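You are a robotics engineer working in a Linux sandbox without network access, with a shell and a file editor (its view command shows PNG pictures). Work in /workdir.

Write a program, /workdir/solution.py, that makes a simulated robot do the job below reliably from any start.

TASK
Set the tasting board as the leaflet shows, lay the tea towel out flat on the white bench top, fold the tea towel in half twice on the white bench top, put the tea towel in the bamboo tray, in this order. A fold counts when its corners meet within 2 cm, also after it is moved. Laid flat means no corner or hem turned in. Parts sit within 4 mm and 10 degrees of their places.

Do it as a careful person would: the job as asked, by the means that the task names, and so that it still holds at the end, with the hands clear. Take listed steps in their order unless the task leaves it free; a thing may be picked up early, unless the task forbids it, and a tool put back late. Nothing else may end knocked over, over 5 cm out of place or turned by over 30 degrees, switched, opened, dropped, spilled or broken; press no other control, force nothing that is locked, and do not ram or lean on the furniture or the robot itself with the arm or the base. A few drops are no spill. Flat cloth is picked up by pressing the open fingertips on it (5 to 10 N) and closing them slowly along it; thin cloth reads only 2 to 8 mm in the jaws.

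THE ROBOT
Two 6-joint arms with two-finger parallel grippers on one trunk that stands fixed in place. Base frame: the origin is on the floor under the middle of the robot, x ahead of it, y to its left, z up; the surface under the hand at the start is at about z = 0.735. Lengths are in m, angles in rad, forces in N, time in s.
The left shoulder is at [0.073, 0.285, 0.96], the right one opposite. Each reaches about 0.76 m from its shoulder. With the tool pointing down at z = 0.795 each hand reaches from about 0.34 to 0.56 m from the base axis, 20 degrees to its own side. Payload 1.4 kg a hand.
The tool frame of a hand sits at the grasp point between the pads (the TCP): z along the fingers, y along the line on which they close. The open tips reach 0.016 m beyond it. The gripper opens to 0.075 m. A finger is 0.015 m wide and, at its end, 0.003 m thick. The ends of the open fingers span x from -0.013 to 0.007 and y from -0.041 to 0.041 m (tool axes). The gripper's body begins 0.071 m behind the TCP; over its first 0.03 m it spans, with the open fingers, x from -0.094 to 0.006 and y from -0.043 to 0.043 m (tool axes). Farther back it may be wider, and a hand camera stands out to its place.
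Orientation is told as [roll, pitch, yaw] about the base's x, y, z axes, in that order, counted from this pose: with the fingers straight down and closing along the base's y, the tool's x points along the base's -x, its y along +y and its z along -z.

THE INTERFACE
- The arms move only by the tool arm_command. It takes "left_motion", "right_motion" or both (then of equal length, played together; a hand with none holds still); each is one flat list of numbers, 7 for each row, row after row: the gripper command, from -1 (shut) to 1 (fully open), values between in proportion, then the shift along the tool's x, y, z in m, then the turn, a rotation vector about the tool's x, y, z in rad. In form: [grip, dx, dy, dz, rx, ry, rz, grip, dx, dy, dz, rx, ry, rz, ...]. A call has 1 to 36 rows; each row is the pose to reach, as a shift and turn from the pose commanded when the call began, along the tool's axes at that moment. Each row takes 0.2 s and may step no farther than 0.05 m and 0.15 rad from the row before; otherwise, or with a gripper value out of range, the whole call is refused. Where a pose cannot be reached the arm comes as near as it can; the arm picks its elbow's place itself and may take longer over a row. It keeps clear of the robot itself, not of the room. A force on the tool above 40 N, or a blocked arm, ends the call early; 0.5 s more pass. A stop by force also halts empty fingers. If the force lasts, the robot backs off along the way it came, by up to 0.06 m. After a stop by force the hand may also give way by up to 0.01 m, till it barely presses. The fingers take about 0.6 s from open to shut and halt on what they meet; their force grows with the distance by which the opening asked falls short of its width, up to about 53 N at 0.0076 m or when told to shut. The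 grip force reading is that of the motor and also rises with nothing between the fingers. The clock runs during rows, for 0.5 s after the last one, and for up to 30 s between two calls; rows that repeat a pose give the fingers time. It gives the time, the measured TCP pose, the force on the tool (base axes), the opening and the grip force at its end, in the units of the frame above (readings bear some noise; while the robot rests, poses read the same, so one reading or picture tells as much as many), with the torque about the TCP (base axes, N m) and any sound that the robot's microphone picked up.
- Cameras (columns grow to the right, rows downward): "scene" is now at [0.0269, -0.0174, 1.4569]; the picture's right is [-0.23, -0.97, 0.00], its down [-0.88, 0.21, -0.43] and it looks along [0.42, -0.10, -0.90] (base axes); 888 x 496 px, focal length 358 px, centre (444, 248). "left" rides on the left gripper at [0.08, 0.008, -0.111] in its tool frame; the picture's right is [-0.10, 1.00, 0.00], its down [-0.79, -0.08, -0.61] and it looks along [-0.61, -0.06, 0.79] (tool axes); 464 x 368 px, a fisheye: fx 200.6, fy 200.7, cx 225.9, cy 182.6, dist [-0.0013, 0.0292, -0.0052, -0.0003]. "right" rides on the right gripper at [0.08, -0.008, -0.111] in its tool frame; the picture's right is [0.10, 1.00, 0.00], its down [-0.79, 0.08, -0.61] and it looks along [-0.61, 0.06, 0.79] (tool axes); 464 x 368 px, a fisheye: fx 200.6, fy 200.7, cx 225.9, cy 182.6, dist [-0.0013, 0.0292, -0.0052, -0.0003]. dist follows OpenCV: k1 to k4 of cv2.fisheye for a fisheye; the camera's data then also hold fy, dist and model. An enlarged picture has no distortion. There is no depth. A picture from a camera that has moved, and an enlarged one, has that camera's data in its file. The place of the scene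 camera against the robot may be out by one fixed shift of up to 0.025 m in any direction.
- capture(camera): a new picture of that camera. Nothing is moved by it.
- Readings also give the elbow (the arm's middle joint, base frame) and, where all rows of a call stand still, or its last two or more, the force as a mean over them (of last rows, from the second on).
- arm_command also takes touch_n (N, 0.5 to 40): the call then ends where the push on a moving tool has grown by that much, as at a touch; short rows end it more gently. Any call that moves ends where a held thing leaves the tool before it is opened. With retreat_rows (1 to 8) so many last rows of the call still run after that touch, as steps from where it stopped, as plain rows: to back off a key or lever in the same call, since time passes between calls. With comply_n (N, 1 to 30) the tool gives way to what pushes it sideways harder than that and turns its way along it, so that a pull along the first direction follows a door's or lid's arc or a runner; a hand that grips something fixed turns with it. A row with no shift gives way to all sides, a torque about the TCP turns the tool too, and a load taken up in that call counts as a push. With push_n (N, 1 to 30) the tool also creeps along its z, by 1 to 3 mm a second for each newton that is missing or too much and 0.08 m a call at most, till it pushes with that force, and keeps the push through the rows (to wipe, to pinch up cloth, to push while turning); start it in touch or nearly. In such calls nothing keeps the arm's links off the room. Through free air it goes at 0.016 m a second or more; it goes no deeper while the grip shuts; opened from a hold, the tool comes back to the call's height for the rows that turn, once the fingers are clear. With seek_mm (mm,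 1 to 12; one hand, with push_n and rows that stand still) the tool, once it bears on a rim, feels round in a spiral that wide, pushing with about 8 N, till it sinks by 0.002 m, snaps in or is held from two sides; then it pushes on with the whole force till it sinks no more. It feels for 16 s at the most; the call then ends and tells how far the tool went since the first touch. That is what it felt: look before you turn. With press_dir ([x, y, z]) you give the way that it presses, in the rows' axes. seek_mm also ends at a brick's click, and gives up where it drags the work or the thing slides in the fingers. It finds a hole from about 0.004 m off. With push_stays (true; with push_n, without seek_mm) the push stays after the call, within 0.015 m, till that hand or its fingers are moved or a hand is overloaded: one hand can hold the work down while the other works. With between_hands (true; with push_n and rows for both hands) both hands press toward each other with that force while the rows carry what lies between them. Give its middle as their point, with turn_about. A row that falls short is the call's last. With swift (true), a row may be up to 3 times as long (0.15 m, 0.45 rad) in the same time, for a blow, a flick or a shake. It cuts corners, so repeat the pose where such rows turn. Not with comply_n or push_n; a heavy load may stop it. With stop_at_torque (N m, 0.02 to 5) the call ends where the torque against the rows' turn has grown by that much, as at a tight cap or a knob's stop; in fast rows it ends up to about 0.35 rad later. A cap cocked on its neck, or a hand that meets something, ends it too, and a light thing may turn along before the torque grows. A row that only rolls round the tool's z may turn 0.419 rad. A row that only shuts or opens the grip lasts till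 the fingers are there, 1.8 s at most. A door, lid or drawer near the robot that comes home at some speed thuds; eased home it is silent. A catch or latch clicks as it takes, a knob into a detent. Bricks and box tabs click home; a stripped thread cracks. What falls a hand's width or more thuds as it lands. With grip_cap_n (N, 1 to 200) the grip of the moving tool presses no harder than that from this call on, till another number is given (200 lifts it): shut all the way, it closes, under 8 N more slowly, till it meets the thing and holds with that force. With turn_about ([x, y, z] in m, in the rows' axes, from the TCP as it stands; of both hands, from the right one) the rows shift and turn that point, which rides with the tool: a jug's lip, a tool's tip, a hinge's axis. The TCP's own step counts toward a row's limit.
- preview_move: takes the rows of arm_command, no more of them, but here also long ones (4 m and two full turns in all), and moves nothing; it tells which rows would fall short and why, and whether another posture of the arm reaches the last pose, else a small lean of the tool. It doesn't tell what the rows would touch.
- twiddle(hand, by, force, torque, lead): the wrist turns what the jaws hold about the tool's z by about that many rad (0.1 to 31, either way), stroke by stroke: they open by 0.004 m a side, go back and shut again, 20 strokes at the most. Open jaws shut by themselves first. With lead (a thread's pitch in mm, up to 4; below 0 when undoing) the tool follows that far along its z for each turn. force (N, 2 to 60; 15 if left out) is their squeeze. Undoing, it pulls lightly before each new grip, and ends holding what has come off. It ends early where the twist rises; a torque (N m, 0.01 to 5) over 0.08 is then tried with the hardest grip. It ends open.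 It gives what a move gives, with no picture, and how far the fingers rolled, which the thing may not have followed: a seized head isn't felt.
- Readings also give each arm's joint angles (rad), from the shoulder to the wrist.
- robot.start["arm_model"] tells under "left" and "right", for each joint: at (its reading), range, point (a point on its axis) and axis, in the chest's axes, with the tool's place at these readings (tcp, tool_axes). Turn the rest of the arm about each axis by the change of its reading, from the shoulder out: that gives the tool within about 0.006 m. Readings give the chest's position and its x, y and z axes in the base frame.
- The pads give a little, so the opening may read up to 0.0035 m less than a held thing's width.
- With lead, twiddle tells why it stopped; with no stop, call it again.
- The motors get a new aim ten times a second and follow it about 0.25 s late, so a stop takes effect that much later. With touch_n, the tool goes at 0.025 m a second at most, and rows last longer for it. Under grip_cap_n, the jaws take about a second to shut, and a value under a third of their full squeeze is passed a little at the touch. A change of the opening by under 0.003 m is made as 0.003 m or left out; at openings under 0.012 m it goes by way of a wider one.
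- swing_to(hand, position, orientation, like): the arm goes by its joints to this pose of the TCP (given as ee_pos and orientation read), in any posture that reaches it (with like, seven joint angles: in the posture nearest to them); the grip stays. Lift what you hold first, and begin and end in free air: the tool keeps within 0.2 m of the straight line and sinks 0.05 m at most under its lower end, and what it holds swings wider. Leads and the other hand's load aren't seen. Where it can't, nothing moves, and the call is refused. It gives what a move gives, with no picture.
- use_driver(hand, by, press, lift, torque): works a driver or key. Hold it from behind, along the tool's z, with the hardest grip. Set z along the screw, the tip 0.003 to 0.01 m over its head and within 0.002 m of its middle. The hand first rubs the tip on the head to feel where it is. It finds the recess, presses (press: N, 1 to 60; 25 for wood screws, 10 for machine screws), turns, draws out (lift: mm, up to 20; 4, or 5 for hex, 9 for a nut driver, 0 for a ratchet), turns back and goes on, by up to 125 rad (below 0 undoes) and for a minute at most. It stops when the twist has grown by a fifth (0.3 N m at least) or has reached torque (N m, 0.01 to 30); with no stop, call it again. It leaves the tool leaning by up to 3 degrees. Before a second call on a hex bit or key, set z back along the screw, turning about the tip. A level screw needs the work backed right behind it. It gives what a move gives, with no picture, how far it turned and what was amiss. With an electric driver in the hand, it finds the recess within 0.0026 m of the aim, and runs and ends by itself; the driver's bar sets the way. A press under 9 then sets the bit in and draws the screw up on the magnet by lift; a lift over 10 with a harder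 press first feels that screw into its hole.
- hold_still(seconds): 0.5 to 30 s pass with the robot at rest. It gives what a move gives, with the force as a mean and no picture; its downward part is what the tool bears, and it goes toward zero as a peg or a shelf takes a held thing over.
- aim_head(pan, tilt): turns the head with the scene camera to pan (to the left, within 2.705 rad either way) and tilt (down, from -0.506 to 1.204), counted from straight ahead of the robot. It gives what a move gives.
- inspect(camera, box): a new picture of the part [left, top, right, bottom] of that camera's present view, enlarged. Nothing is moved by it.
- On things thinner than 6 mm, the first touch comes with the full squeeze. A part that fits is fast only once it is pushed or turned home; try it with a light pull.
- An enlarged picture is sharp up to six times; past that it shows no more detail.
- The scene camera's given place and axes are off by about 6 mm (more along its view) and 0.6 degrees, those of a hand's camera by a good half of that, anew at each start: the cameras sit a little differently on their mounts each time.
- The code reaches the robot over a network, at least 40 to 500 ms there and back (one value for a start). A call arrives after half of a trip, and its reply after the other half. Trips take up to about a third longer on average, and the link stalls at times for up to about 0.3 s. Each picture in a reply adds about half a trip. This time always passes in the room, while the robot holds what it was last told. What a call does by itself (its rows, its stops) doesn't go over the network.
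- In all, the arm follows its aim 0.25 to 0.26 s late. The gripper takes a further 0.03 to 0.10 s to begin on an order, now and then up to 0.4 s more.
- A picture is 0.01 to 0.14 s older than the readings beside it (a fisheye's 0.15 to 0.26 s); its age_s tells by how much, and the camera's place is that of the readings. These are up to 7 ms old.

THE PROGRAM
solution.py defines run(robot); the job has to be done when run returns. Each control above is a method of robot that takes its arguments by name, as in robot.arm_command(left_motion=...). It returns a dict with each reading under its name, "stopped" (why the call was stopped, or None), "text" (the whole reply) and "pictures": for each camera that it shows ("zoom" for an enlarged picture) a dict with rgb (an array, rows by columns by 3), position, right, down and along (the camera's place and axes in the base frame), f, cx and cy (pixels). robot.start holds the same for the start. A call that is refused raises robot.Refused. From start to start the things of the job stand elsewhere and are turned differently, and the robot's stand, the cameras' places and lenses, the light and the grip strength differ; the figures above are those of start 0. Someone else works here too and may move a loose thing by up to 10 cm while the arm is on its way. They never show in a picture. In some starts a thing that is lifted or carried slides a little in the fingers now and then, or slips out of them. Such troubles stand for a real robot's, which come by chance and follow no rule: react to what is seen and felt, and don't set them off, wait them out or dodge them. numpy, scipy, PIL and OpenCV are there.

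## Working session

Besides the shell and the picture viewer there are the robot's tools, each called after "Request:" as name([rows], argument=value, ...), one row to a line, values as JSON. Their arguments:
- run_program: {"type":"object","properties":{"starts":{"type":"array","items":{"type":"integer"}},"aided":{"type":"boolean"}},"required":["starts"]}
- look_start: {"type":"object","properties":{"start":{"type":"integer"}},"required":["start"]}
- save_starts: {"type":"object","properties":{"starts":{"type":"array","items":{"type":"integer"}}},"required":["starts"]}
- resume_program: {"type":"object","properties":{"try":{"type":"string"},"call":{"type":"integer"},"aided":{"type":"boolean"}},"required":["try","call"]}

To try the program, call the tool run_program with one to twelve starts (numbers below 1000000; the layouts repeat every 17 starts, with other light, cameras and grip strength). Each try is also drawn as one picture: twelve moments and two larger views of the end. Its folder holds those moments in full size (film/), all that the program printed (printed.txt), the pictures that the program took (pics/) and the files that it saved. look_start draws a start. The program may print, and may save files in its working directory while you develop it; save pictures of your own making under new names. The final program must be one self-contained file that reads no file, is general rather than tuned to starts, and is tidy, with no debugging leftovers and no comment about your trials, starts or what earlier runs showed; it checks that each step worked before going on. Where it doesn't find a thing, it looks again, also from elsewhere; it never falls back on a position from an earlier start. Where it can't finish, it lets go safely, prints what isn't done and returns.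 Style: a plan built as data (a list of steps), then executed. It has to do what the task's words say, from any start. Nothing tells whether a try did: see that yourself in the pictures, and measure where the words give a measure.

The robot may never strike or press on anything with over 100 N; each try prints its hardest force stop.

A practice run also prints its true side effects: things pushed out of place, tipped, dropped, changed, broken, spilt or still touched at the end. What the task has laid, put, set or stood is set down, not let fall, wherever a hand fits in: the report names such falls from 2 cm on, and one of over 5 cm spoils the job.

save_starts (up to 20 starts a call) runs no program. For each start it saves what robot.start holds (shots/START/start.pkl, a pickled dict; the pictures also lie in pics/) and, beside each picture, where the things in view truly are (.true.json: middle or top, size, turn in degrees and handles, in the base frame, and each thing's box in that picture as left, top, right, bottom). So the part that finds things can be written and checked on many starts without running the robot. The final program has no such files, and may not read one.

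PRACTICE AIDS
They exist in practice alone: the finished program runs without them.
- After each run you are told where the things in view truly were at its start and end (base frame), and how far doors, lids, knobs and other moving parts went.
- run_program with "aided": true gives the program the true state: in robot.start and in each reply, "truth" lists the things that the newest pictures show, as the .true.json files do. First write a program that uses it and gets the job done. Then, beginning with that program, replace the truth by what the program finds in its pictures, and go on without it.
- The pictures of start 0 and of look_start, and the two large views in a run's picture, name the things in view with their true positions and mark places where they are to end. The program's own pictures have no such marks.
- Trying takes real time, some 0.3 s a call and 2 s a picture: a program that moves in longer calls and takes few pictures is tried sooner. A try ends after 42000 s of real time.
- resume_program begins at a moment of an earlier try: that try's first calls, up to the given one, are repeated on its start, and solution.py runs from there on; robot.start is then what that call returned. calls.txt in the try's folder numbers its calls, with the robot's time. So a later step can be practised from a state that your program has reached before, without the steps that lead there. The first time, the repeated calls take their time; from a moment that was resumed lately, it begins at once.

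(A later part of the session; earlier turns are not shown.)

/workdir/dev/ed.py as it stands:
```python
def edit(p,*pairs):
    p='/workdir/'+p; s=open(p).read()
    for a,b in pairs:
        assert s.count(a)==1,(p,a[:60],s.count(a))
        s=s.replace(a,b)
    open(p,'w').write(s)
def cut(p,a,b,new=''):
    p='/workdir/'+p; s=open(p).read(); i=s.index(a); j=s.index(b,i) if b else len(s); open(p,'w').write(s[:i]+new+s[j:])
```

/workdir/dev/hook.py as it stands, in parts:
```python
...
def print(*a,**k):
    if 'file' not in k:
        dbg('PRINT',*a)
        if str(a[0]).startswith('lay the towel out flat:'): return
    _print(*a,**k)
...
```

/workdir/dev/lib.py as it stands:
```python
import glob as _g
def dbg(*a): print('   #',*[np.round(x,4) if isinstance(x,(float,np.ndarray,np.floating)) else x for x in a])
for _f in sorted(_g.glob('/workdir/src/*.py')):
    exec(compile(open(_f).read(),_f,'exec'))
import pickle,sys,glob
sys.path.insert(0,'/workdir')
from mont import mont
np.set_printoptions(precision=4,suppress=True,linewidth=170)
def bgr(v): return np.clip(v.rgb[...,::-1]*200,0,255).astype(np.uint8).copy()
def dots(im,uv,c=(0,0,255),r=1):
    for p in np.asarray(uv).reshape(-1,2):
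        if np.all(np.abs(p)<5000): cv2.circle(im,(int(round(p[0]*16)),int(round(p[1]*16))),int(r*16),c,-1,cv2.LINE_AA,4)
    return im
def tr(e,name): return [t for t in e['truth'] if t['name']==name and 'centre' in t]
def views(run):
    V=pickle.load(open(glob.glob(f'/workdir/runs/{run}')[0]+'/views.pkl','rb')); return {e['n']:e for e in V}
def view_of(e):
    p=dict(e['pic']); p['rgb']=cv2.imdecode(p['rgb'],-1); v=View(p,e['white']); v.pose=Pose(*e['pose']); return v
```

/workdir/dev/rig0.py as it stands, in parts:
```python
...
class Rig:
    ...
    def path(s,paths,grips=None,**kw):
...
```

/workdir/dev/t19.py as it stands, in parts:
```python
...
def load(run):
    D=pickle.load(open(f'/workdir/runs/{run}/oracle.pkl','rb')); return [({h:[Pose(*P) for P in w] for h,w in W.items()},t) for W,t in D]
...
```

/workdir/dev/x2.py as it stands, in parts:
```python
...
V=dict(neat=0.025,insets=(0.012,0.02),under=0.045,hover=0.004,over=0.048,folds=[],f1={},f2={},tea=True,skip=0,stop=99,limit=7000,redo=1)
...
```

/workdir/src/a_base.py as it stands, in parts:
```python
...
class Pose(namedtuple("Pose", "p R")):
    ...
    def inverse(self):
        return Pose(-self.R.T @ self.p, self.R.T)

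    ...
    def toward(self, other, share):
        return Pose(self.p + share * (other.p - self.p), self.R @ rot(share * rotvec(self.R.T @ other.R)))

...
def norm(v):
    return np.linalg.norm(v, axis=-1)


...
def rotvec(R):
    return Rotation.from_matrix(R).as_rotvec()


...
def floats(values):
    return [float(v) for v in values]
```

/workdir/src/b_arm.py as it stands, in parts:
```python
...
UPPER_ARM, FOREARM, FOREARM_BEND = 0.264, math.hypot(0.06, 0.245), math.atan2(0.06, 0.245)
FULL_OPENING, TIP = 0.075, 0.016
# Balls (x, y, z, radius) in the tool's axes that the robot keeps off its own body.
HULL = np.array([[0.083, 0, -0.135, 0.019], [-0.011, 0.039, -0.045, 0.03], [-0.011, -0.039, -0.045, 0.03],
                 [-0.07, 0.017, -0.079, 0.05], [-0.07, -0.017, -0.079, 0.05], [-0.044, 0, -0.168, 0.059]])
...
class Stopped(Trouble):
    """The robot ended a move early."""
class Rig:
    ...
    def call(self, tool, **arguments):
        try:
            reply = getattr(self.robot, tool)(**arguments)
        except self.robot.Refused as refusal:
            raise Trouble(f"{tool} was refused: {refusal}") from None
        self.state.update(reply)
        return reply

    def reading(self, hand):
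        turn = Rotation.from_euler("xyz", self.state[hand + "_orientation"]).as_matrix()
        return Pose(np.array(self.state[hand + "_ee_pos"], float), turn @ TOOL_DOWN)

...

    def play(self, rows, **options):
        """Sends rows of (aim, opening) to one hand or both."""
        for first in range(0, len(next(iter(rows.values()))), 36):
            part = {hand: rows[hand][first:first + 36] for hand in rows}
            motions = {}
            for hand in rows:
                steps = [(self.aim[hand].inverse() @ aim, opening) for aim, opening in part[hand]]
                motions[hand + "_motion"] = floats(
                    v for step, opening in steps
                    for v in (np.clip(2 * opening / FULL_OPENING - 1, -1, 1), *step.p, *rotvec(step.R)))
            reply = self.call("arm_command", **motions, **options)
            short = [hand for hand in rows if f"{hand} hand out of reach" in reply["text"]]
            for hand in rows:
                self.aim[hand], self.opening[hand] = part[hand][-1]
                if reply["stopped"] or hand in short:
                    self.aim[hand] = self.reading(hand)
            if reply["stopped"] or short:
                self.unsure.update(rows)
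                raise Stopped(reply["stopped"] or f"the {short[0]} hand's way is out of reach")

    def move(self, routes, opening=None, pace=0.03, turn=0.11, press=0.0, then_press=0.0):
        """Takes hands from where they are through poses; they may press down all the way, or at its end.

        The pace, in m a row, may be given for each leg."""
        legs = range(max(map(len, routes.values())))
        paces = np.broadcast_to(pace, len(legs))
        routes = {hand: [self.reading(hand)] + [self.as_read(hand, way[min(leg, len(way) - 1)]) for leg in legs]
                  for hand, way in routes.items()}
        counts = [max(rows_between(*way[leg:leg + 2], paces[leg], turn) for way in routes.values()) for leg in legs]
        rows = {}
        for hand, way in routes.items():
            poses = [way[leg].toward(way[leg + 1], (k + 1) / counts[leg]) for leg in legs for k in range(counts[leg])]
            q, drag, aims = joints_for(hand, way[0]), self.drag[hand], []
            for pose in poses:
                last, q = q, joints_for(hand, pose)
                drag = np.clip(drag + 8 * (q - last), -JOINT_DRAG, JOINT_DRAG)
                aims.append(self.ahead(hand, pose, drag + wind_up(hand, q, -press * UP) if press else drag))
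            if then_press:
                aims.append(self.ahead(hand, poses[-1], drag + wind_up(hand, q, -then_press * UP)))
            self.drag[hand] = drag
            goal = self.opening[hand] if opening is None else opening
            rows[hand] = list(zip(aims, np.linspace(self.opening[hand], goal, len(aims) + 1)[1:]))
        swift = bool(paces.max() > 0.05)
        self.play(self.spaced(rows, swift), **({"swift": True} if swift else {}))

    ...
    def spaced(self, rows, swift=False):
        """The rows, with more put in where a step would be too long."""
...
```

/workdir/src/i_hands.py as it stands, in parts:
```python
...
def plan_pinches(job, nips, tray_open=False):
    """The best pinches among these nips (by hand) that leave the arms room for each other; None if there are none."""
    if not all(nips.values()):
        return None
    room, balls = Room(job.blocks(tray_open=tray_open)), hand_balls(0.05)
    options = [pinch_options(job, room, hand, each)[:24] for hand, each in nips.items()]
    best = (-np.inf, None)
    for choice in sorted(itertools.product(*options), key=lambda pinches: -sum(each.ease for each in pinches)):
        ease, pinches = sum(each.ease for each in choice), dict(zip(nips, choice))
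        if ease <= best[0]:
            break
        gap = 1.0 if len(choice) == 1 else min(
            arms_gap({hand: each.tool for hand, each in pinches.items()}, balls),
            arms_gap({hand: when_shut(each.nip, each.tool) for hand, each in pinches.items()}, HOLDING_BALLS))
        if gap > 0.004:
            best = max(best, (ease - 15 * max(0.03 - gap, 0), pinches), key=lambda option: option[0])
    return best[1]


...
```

```bash
cd /workdir; cat src/h_cloth.py; cat dev/hook.py; cat dev/build.py; grep -rh "out of reach" runs/*/dbg.txt 2>/dev/null | head -5; ls
```

```text
# ---------------------------------------------------------------- seeing the towel

TOWEL_SIDE = 0.292
SQUARE = np.array([[-1, -1], [1, -1], [1, 1], [-1, 1]])  # near right, far right, far left, near left

# Where the towel falls short of lying flat: the point that it should reach, the way out to there, how far that is,
# and how much of a corner's tip is missing.
Gap = namedtuple("Gap", "point way size cut")
# A point of the towel's outline, the directions of its two legs, and how much it looks like a corner of the hem.
Corner = namedtuple("Corner", "point back ahead trust index")


def cloth_points(view, bench):
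    """The places on the bench that the towel covers in a picture by the scene camera."""
    chart = Chart(WORK_MIDDLE, 0.75, 0.004)
    mask = (chart.draw(view, is_cloth(view)) > 0.5) & (beyond_edge(bench, BENCH_HALF, chart.points) < 0.02)
    found = blobs(closed(opened(mask, 1), 3), 0.003 / chart.cell ** 2)
    if not found:
        raise Trouble("the tea towel isn't in view")
    return chart.points[found[0]]


def fit_line(points):
    """The middle of points, the direction of their line from the first to the last, and their spread about it."""
    middle = points.mean(0)
    _, spread, axes = np.linalg.svd(points - middle, full_matrices=False)
    return middle, axes[0] * np.sign(axes[0] @ (points[-1] - points[0])), spread[1] / math.sqrt(len(points))


def cross(a, b):
    return a[..., 0] * b[..., 1] - a[..., 1] * b[..., 0]


class Cloth:
    """The towel in an enlarged picture, drawn from above. line: its outline, counterclockwise, 1 mm a step."""

    def __init__(self, view, points, z=BENCH_Z + 0.001):
        low, high = points.min(0), points.max(0)
        self.chart = chart = Chart((low + high) / 2, (high - low).max() / 2 + 0.04, 0.001, z)
        teal = chart.draw(view, np.maximum(view.teal, 0))
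        self.mask = ndimage.binary_fill_holes(blobs(teal > 0.4 * np.median(teal[opened(teal > 0.05, 2)]), 100)[0])
        self.shade = np.log(chart.draw(view, view.light) + 0.02)
        self.depth = ndimage.distance_transform_edt(self.mask).astype(np.float32) * chart.cell
        self.area = self.mask.sum() * chart.cell ** 2
        self.middle = chart.points[self.mask].mean(0)[:2]
        line = ndimage.gaussian_filter1d(chart.place(outline(self.mask)), 1.2, axis=0, mode="wrap")
        if cv2.contourArea(line.astype(np.float32), True) < 0:
            line = line[::-1]
        run = np.concatenate([[0], np.cumsum(norm(np.roll(line, -1, 0) - line))])
        steps = np.arange(0, run[-1], 0.001)
        self.line = np.stack([np.interp(steps, run[:-1], column, period=run[-1]) for column in line.T], 1)

    def inset(self, point, depth):
        """The nearest place to a point that lies so far inside the outline."""
        places = self.chart.points[np.abs(self.depth - depth) < self.chart.cell][:, :2]
        return places[np.argmin(norm(places - point))]

    def depth_at(self, points):
        return self.chart.read(self.depth, points)

    def edge_toward(self, point, way):
        """Where the outline is met, going this way from a point inside it."""
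        points = point + np.outer(np.arange(0, TOWEL_SIDE, 0.0005), way)
        return points[np.argmax(self.depth_at(points) < 0.0005)]

    def stretch(self, first, last):
        """The outline's points from one index to another."""
        return self.line[np.arange(first, last, 1 if last > first else -1) % len(self.line)]

    def corners(self):
        """The points where the outline turns sharply outward."""
        back, ahead = (unit(np.roll(self.line, k, 0) - self.line) for k in (10, -10))
        angles = np.arctan2(cross(ahead, back), np.sum(ahead * back, 1)) % (2 * np.pi)
        sharpest = (angles == ndimage.minimum_filter1d(angles, 25, mode="wrap")) & (angles < 2.5)
        return [max((self.corner_at(index, *legs) for legs in itertools.permutations((30, 30, 12), 2)), key=lambda c: c.trust)
                for index in np.flatnonzero(sharpest)]

    def corner_at(self, index, behind, before):
        """A hem's corner is square and sharp, has straight legs and lies flat, so that it is evenly lit."""
        a, back, bent_a = fit_line(self.stretch(index - 3, index - behind))
        b, ahead, bent_b = fit_line(self.stretch(index + 3, index + before))
        tip = self.line[index]
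        angle = math.atan2(cross(ahead, back), ahead @ back)
        meeting = a + back * cross(b - a, ahead) / cross(back, ahead) if 0.3 < angle < 2.6 else tip + 0.01
        wedge = np.linspace(0.25e-3, 1e-3, 8)
        shade = self.chart.read(self.shade, tip + wedge[:, None, None] * behind * back + wedge[:, None] * before * ahead)
        flaws = np.array([(angle - np.pi / 2) / 0.2, (bent_a + bent_b) / 0.0014, norm(meeting - tip) / 0.003,
                          shade.std() / 0.06, float(behind != before)])
        return Corner(meeting if norm(meeting - tip) < 0.004 else tip, back, ahead, 1 / (1 + flaws @ flaws / 2), index)

    def bow(self, a, b):
        """How far the outline from one corner on to another strays from the straight line between them."""
        points = self.stretch(a.index, a.index + (b.index - a.index) % len(self.line))
        return np.abs(cross(points - a.point, unit(b.point - a.point))).max()

    def edge_near(self, point, reach):
        """The outline round a point, with that point as its origin."""
        along = lifted(unit(np.roll(self.line, -3, 0) - np.roll(self.line, 3, 0)), 0.0)
        edge = Edge(lifted(self.line - point[:2], 0.0), along, np.cross(along, UP), "teal", 0.03)
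        return part_of(edge, (norm(edge.points) < reach) & (np.arange(len(along)) % 3 == 0))

    def box(self):
        """The smallest rectangle round the outline: its corners, counterclockwise."""
        corners = cv2.boxPoints(cv2.minAreaRect(self.line.astype(np.float32))).astype(float)
        return corners if cv2.contourArea(corners.astype(np.float32), True) > 0 else corners[::-1]

    def quad(self):
        """The corners, counterclockwise, where the lines along the outline's four sides meet."""
        box, lines = self.box(), []
        for a, b in zip(box, np.roll(box, -1, 0)):
            share, inset = (self.line - a) @ (b - a) / norm(b - a) ** 2, cross(unit(b - a), self.line - a)
            points = self.line[(np.abs(share - 0.5) < 0.38) & (inset < 0.03)].astype(np.float32)
            fit = cv2.fitLine(points, cv2.DIST_L1, 0, 1e-5, 1e-4)[:, 0] if len(points) > 20 else [*unit(b - a), *a]
            lines.append(np.reshape(fit, (2, 2)).astype(float))
        return np.array([p + u * cross(q - p, v) / cross(u, v) for (u, p), (v, q) in zip(np.roll(lines, 1, 0), lines)])

    def square(self, yaw, turned_in=None):
        """The corners that the towel would have if it lay flat, in the order of SQUARE for a heading near yaw.

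        turned_in is the number of a side whose hem is known to be turned in."""
        points, box = self.line[::5], self.box()
        yaw += wrap(4 * (bearing(box[1] - box[0]) - yaw)) / 4

        def corners(values):
            turn, shear = yaw + 5 * values[2], 3 * values[3]
            return values[:2] + TOWEL_SIDE / 2 * SQUARE @ [heading(turn + shear), heading(turn + np.pi / 2 - shear)]

        def cost(values):
            outside = -insets(corners(values), points)
            touch = np.exp(-(outside.max(0) / 0.004) ** 2) * (outside.argmax(0) != turned_in)
            return (np.clip(outside.max(0) / 0.004 - 0.5, 0, 3) ** 2 - touch).mean() + (values[3] / 0.05) ** 2

        starts = [np.append(box[np.argmax(box @ offset)] - offset, [0, 0]) for offset in corners(np.zeros(4))]
        fits = [minimize(cost, start, method="Nelder-Mead", options={
            "initial_simplex": start + 0.005 * np.eye(5, 4), "xatol": 2e-4, "fatol": 1e-3}) for start in starts]
        return corners(min(fits, key=lambda fit: fit.fun).x)

    def gaps(self, square):
        """The gaps at the four corners of a square, then at the middles of its sides."""
        gaps, sides = [], unit(np.roll(square, -1, 0) - square)
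        for number, point in enumerate([*square, *middles_of(square)]):
            nearest, out = self.line[np.argmin(norm(self.line - point))], unit(point - square.mean(0))
            size, cut = norm(point - nearest) * (self.depth_at(point) < 0.0005), 0.0
            if number < 4:
                axes = np.array([sides[number - 1], -sides[number]])
                reached = (self.line[norm(self.line - nearest) < 0.03] @ axes.T).max(0)
                cut = self.misses([np.linalg.solve(axes, reached)])[0]
            gaps.append(Gap(point, unit(point - nearest + 0.012 * out), size, cut))
        return gaps

    def misses(self, points):
        """How far points lie from the outline."""
        return norm(np.asarray(points)[:, None] - self.line).min(1)


def sides_of(polygon):
    return norm(np.roll(polygon, -1, 0) - polygon)


def middles_of(polygon):
    return (polygon + np.roll(polygon, -1, 0)) / 2


def insets(polygon, points):
    """How far points lie inside each side of a counterclockwise polygon."""
    return cross(unit(np.roll(polygon, -1, 0) - polygon)[:, None], points - polygon[:, None])
import time as _time, pickle as _pickle, traceback as _tb
np.set_printoptions(precision=3,suppress=True,linewidth=200)
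_log=open('dbg.txt','w'); _S=dict(n=0,rig=None,t0=_time.time(),views=[])
def _towel():
    t=[x for x in _S.get('truth') or [] if x['name']=='tea towel' and 'own_corners' in x]; return t[0] if t else None
def dbg(*a):
    if a and isinstance(a[0],str) and a[0]=='TRUE':
        t=_towel(); r=_S['rig']
        if not t: return
        C=np.array(t['own_corners']); _S.setdefault('marks',[]).append(dict(n=_S['n'],tag=a[1],C=C,open=t.get('lies_open'),top=t['top_z'],tools={h:tuple(r.pose(h)) for h in SIDES},w={h:r.width(h) for h in SIDES}))
        a=a+(t.get('lies_open'),t['top_z'],(C*1000).round().astype(int).tolist(),*[(h[0],(tips_of(r.pose(h))*1000).round().astype(int).tolist(),round(r.width(h)*1000,1)) for h in SIDES if r.pose(h).p[0]>0.1])
    r=_S['rig']; t=r.state.get('clock',0) if r else 0
    print(f"{_S['n']:4d} {t:6.1f}",*[np.round(x,4) if isinstance(x,(float,np.ndarray,np.floating)) else x for x in a],file=_log,flush=True)
_call=Rig.call
def _c(self,tool,**k):
    _S['rig']=self; r=_call(self,tool,**k); _S['n']+=1
    if tool=='arm_command':
        _S.setdefault('calls',[]).append(dict(n=_S['n'],k=k,aim={h:tuple(self.aim[h]) for h in SIDES},st={a:b for a,b in r.items() if a not in('pictures','truth')}))
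        if r['stopped'] or 'out of reach' in r['text']: dbg('STOP',(r['stopped'] or '')[:80],*[(h[0],self.pose(h).p.round(3).tolist(),r[h+'_contact_force']) for h in SIDES],'gap %.3f'%arms_gap({h:self.reading(h) for h in SIDES},hand_balls(0.03)))
    if r.get('truth') is not None: _S['truth']=r['truth']
    return r
Rig.call=_c
_view=Rig.view
def _v(self,camera,picture,white=None):
    v=_view(self,camera,picture,white)
    _S['views'].append(dict(n=_S['n'],cam=camera,pic={k:(cv2.imencode('.png',x)[1] if k=='rgb' else x) for k,x in picture.items()},white=v.white,pose=tuple(v.pose),truth=_S.get('truth'),tools={h:tuple(self.pose(h)) for h in SIDES},state={k:x for k,x in self.state.items() if k not in('pictures','text','truth','arm_model')}))
    return v
Rig.view=_v
_print=print
def print(*a,**k):
    if 'file' not in k:
        dbg('PRINT',*a)
        if str(a[0]).startswith('lay the towel out flat:'): return
    _print(*a,**k)
_run=run
def run(robot):
    try: globals().get('main',_run)(robot)
    except Exception:
        dbg(_tb.format_exc()); _print(_tb.format_exc()[-600:])
    finally:
        _pickle.dump(_S['views'],open('views.pkl','wb')); _pickle.dump(_S.get('marks',[]),open('marks.pkl','wb')); _pickle.dump(_S.get('calls',[]),open('calls.pkl','wb')); _print('real',int(_time.time()-_S['t0']),'clock',_S['rig'].state.get('clock'),'calls',_S['n'])
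"""build.py [final | extra.py ...]: joins src/ into solution.py"""
import sys,glob,re
src='\n\n'.join(open(f).read() for f in sorted(glob.glob('/workdir/src/*.py')))
if sys.argv[1:]==['final']:
    src=re.sub(r'(?m)^ *(else:\n *)?dbg\(.*\n(?= *\S|\n)',lambda m:'',src) if False else src
    src=re.sub(r'(?m)^( *)else:\n\1    dbg\(.*\n(?!\1    )','',src)
    src=re.sub(r'(?m)^ *dbg\(.*\n','',src)
else:
    src+='\n\n'+open('/workdir/dev/hook.py').read()+''.join('\n\n'+open(f).read() for f in sys.argv[1:])
compile(src,'solution.py','exec')
open('/workdir/solution.py','w').write(src); print(len(src.splitlines()),'lines')

import ast as _ast, collections as _c
_t=_ast.parse(''.join(open(f).read()+'\n' for f in sorted(__import__('glob').glob('/workdir/src/*.py'))))
_n=[x.name for x in _t.body if isinstance(x,(_ast.FunctionDef,_ast.ClassDef))]+[t.id for x in _t.body if isinstance(x,_ast.Assign) for T in x.targets for t in _ast.walk(T) if isinstance(t,_ast.Name)]
_d=[k for k,v in _c.Counter(_n).items() if v>1]
assert not _d,('DUPLICATE NAMES',_d)
 391  418.1 PRINT put the lid in its place: right hand out of reach, approached as far as the arm can: row 1 (row 1: the arm can't take that pose from this posture; short by 0.003 m and 0.052 rad)
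 712  772.8 PRINT put the lid in its place: right hand out of reach, approached as far as the arm can: row 1 (row 1: the arm can't take that pose from this posture; short by 0.007 m and 0.052 rad)
 124  111.4 PRINT put the cup 1 in its place: right hand out of reach, approached as far as the arm can: row 3 (row 3: the arm would meet the robot's body; short by 0.02 m and 0.0 rad)
 159  207.4 PRINT lay the towel out flat: right hand out of reach, approached as far as the arm can: row 29 (row 29: the arm would meet the other arm; short by 0.008 m and 0.035 rad)
  88  117.2 PRINT lay the towel out flat: left hand out of reach, approached as far as the arm can: row 32 (row 32: the arm would meet the other arm; short by 0.017 m and 0.035 rad)
dev
mont.py
pics
runs
shots
solution.py
src
src_v2
src_v3
src_v4
src_v5
src_v6
start0
```

```bash
cd /workdir/dev; head -30 ../src/a_base.py; grep -rhoE "(left|right) hand out of reach[^)]*\)[^\n]{0,80}" ../runs/*/dbg.txt | sed -E 's/[0-9]+(\.[0-9]+)?/N/g' | sort | uniq -c; python3 - <<'E'
import pickle,glob
n=0
for f in sorted(glob.glob('/workdir/runs/03*/calls.pkl')):
    for c in pickle.load(open(f,'rb')):
        t=c['st']['text']
        if 'out of reach' in t:
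            n+=1
            if n<5: print(f,repr(t[:500]))
E
```

```text
"""Sets the tasting board, then spreads, folds and puts away the tea towel."""
import contextlib
import itertools
import math
from collections import namedtuple

import cv2
import numpy as np
from scipy import ndimage
from scipy.optimize import minimize
from scipy.spatial.transform import Rotation

# ---------------------------------------------------------------- geometry

UP = np.array([0.0, 0.0, 1.0])
TOOL_DOWN = np.diag([-1.0, 1.0, -1.0])
BENCH_Z = 0.735


class Trouble(Exception):
    """A step can't go on as it is."""


class Undone(Trouble):
    """What the steps before should have left is not there."""


class Pose(namedtuple("Pose", "p R")):
    """A place and axes; a @ b chains two poses, a(points) maps points."""

      2 left hand out of reach, approached as far as the arm can: row N (row N: joint N at its end (N is at the shoulder); short by N m a
      3 left hand out of reach, approached as far as the arm can: row N (row N: the arm can't take that pose from this posture; short by N m and N rad)
     27 left hand out of reach, approached as far as the arm can: row N (row N: the arm would meet the other arm; short by N m and N rad)
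      2 left hand out of reach, approached as far as the arm can: row N (row N: the arm would meet the robot's body; short by N m and N rad)
      2 right hand out of reach, approached as far as the arm can: row N (row N: joint N at its end (N is at the shoulder); short by N m a
      2 right hand out of reach, approached as far as the arm can: row N (row N: the arm can't take that pose from this posture; short by N m and N rad)
     25 right hand out of reach, approached as far as the arm can: row N (row N: the arm would meet the other arm; short by N m and N rad)
      6 right hand out of reach, approached as far as the arm can: row N (row N: the arm would meet the robot's body; short by N m and N rad)
/workdir/runs/034_start192/calls.pkl "clock: 1437.8\nleft_ee_pos: [0.5641, 0.2165, 0.7521]\nleft_orientation: [-0.061, -0.105, -0.869]\nleft_contact_force: [-4.2, -1.6, 7.7]\nleft_moment: [0.09, -0.12, 0.0]\nleft_gripper_width: 0.0476\nleft_finger_force: 0.1\nleft_joint angles: [0.182, 1.464, 0.0, 0.318, 1.318, 1.456, -0.688]\nleft_elbow: [0.338, 0.249, 0.9879]\nleft hand out of reach, approached as far as the arm can: row 8 (row 8: the arm can't take that pose from this posture; short by 0.005 m and 0.0 rad)\nright_ee_pos: [0.5143, -0.0139, "
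/workdir/runs/034_start192/calls.pkl "clock: 1439.8\nleft_ee_pos: [0.564, 0.2153, 0.7542]\nleft_orientation: [-0.061, -0.105, -0.869]\nleft_contact_force: [0.3, 0.2, 1.6]\nleft_moment: [0.06, -0.05, 0.0]\nleft_gripper_width: 0.0577\nleft_finger_force: 0.0\nleft_joint angles: [0.183, 1.459, 0.0, 0.318, 1.321, 1.457, -0.686]\nleft_elbow: [0.338, 0.2481, 0.9892]\nleft hand out of reach, approached as far as the arm can: row 1 (row 1: the arm can't take that pose from this posture; short by 0.012 m and 0.017 rad)\nright_ee_pos: [0.5143, -0.0138, "
```

```bash
cd /workdir/dev; cat > /tmp/e.py <<'E'
import sys; sys.path.insert(0,'/workdir/dev')
from ed import *
edit('src/a_base.py',("import math\n","import math\nimport re\n"))
cut('src/b_arm.py','    def play(self, rows, **options):','    def move(self, routes',
'''    def play(self, rows, **options):
        """Sends rows of (aim, opening) to one hand or both; goes on past a row that the robot misses by a little."""
        while any(rows.values()):
            motions = {}
            for hand in rows:
                steps = [(self.aim[hand].inverse() @ aim, opening) for aim, opening in rows[hand][:36]]
                motions[hand + "_motion"] = floats(
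                    v for step, opening in steps
                    for v in (np.clip(2 * opening / FULL_OPENING - 1, -1, 1), *step.p, *rotvec(step.R)))
            reply = self.call("arm_command", **motions, **options)
            short = {hand: (int(row), float(by)) for hand, row, by in FALLS_SHORT.findall(reply["text"])}
            count = min([len(steps)] + [row for row, _ in short.values()])
            failure = reply["stopped"] or next((f"the {hand} hand's way is out of reach" for hand in short
                                                if short[hand][1] > 0.012), None)
            for hand in rows:
                before = rows[hand][count - 2][0] if count > 1 else self.aim[hand]
                aim, self.opening[hand] = rows[hand][count - 1]
                if hand in short:
                    aim = aim.toward(before, min(short[hand][1] / max(norm(aim.p - before.p), 1e-4), 1.0))
                self.aim[hand] = self.reading(hand) if failure else aim
            if failure or short:
                self.unsure.update(rows)
            if failure:
                raise Stopped(failure)
            rows = self.spaced({hand: each[count:] for hand, each in rows.items()}, options.get("swift", False))

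''')
edit('src/b_arm.py',("FULL_OPENING, TIP = 0.075, 0.016\n","FULL_OPENING, TIP = 0.075, 0.016\nFALLS_SHORT = re.compile(r\"(left|right) hand out of reach.*?row (\\d+).*?short by ([\\d.]+) m\")\n"))
edit('src/i_hands.py',("ease - 15 * max(0.03 - gap, 0)","ease - 30 * max(0.03 - gap, 0)"))
E
python3 /tmp/e.py; sed -n '/def play/,/def move/p' ../src/b_arm.py | tail -8; cat ed.py; cat mock.py | head -80
```

```text
                self.aim[hand] = self.reading(hand) if failure else aim
            if failure or short:
                self.unsure.update(rows)
            if failure:
                raise Stopped(failure)
            rows = self.spaced({hand: each[count:] for hand, each in rows.items()}, options.get("swift", False))

    def move(self, routes, opening=None, pace=0.03, turn=0.11, press=0.0, then_press=0.0):
def edit(p,*pairs):
    p='/workdir/'+p; s=open(p).read()
    for a,b in pairs:
        assert s.count(a)==1,(p,a[:60],s.count(a))
        s=s.replace(a,b)
    open(p,'w').write(s)
def cut(p,a,b,new=''):
    p='/workdir/'+p; s=open(p).read(); i=s.index(a); j=s.index(b,i) if b else len(s); open(p,'w').write(s[:i]+new+s[j:])
"""kinematic dry run of the towel steps on synthetic towels"""
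import lib
from t16 import *
import json,time
exec(open('x2.py').read().split('class TimeUp')[0]); lib.V=V
exec(open('mockbot.py').read())
if __name__=='__main__':
    lib.dbg=lambda *a:None
    W=views('010_start2'); heap=cloth_of(view_of(W[292]))
    for s in [int(a) for a in sys.argv[1:]]:
        rb,job=setup(s%17)
        if s%17==14: job.leaflet=None
        job.park(); job.place=P=choose_place(job); print(s,P.p[:2].round(2),end=' ')
        h=TOWEL_SIDE/2; rect=lambda x0,x1,y0,y1:P(lifted([[x0,y0],[x1,y0],[x1,y1],[x0,y1]],0))[:,:2]
        def lay(c): job.park(); lay_out(job,c,choose_corners(job,c,0),INSET)
        def over(c,f=turn_over,d=INSET):
            job.park(); p=hem_pinches(job,c,c.square(P.yaw))
            if not p[0]: raise Trouble('no hem')
            f(job,c,*p)
        def strokes(c,near):
            sq=c.square(P.yaw,near); out=''
            for g in c.gaps(sq):
                if flaw(g)>1: job.park(); out+='y' if stroke(job,c,sq,g) else 'N'
            if 'N' in out: raise Trouble(out)
        if os.environ.get('HEAP'): trial('heap',rb,lay,heap); trial('round',rb,bring_round,job,heap)
        rb.verbose=len(sys.argv)==2; trial('over',rb,over,synth(rect(-h,h,-h,h))); trial('hemlay',rb,over,synth(rect(-h,h,-h,h)),lay_out,0.024); cl=P.p[0]-0.26-h
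        e=0.03; 0 and trial('ears',rb,strokes,synth(P(lifted([[-h,-h+e],[-h+e,-h],[h-e,-h],[h,-h+e],[h,h-e],[h-e,h],[-h+e,h],[-h,h-e]],0))[:,:2]),None)
        0 and trial('hem',rb,strokes,synth(rect(-h-min(cl,.05),h-.032-min(cl,.05),-h,h)),1)
        L={}; pl=choose_lay
        def spy(job,fold,p,w,way,turn,goals): L['p']=pl(job,fold,p,w,way,turn,goals); L['way']=way; L['pin']=p; return L['p']
        lib.choose_lay=spy; sl=slide_towel
        def spy2(job,c,l,m): L['goal']=m[0][1]; sl(job,c,l,m)
        lib.slide_towel=spy2
        def laid(w): way=L['way']; g=L['p'][-1].point+way*0.02; u=across(way[:2]); return synth(np.array([g[:2]-b*way[:2]+e*w*u for b,e in ((0,-1),(0,1),(h,1),(h,-1))]))
        def seq(*cs):
            it=iter(cs); lib.look_at_towel=lambda job,l=1:(job.park(),next(it)())[1]
        def show(): print(L['p'][-1].point[:2].round(2),*['%.2f'%x for x,_ in held_poses(job,rb.room,L['pin'],L['p'][-1]).values()],end=' ')
        if rb.verbose: lib.dbg=lambda *a:a[0] in('slide','crease pinches','lengthwise') and print('\n',*a)
        seq(lambda:synth(rect(-h,h,-h,h)),lambda:laid(h)); trial('f1',rb,fold_once,job)
        if job.folds:
            show(); c=laid(h); seq(lambda:c); trial('turn',rb,turn_lengthwise,job)
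            c=synth(L['goal']+SQUARE*[h/2,h]@np.array([job.folds[-1],across(job.folds[-1])])); seq(lambda:c,lambda:laid(h/2)); trial('f2',rb,fold_again,job)
        if len(job.folds)==2:
            show(); c=laid(h/2); seq(lambda:c); trial('turn',rb,turn_to_tray,job)
            w=into_tray(job); g=job.tray.p[:2]-(TRAY_HALF[0]+0.11+h/2)*w; c=synth(g+SQUARE@np.array([w,across(w)])*h/2); seq(lambda:c,lambda:c); trial('tray',rb,put_in_tray,job)
        lib.choose_lay=pl; print()
```

```bash
cd /workdir/dev; cat > variants.py <<'E'
VARIANTS={204:dict(),205:dict(f2=dict(opening=0.062)),206:dict(hover=0.002),207:dict(f2=dict(opening=0.062),under=0.055),
208:dict(hover=0.006),210:dict(f2=dict(opening=0.062),hover=0.002),211:dict(under=0.055),213:dict(f2=dict(opening=0.062),hover=0.006),
214:dict(hover=0.002,under=0.055),216:dict(),217:dict(f2=dict(opening=0.062)),220:dict()}
V['limit']=8000; V['neat']=0.03
E
python3 build.py x2.py; timeout 550 python3 mock.py 0 9 12 16 2>&1 | cut -c1-400
```

```text
2679 lines
0 [ 0.41 -0.09] over hemlay f1 [ 0.41 -0.07] 0.00 0.00 turn f2[clear 1 (r, [0.41, -0.21, 0.75], 13, press_on, settle) gap -5 [press_on, settle, [[0.46, -0.09, 0.76], [0.43, -0.2, 0.73]], [np.float64(-0.7), np.float64(-0.8)]] ] [ 0.41 -0.03] 0.00 0.01 turn tray 
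9 [ 0.42 -0.05] over hemlay f1 [ 0.4  -0.05] 0.00 0.00 turn f2[gap -10 [press_on, settle, [[0.44, -0.01, 0.76], [0.41, -0.12, 0.72]], [np.float64(-0.81), np.float64(-0.77)]] ] [ 0.42 -0.09] 0.01 0.00 turn tray 
12 [ 0.41 -0.05] over hemlay f1 [ 0.4  -0.05] 0.00 0.00 turn f2[gap -11 [press_on, settle, [[0.43, -0.01, 0.76], [0.4, -0.12, 0.72]], [np.float64(-0.81), np.float64(-0.77)]] ] [ 0.4  -0.07] 0.01 0.00 turn tray 
16 [ 0.43 -0.  ] over hemlay f1 [ 0.42 -0.  ] 0.00 0.00 turn f2[gap -12 [press_on, settle, [[0.43, 0.09, 0.76], [0.46, -0.02, 0.79]], [np.float64(-0.81), np.float64(-0.7)]] ] [ 0.42 -0.  ] 0.01 0.00 turn tray 
```

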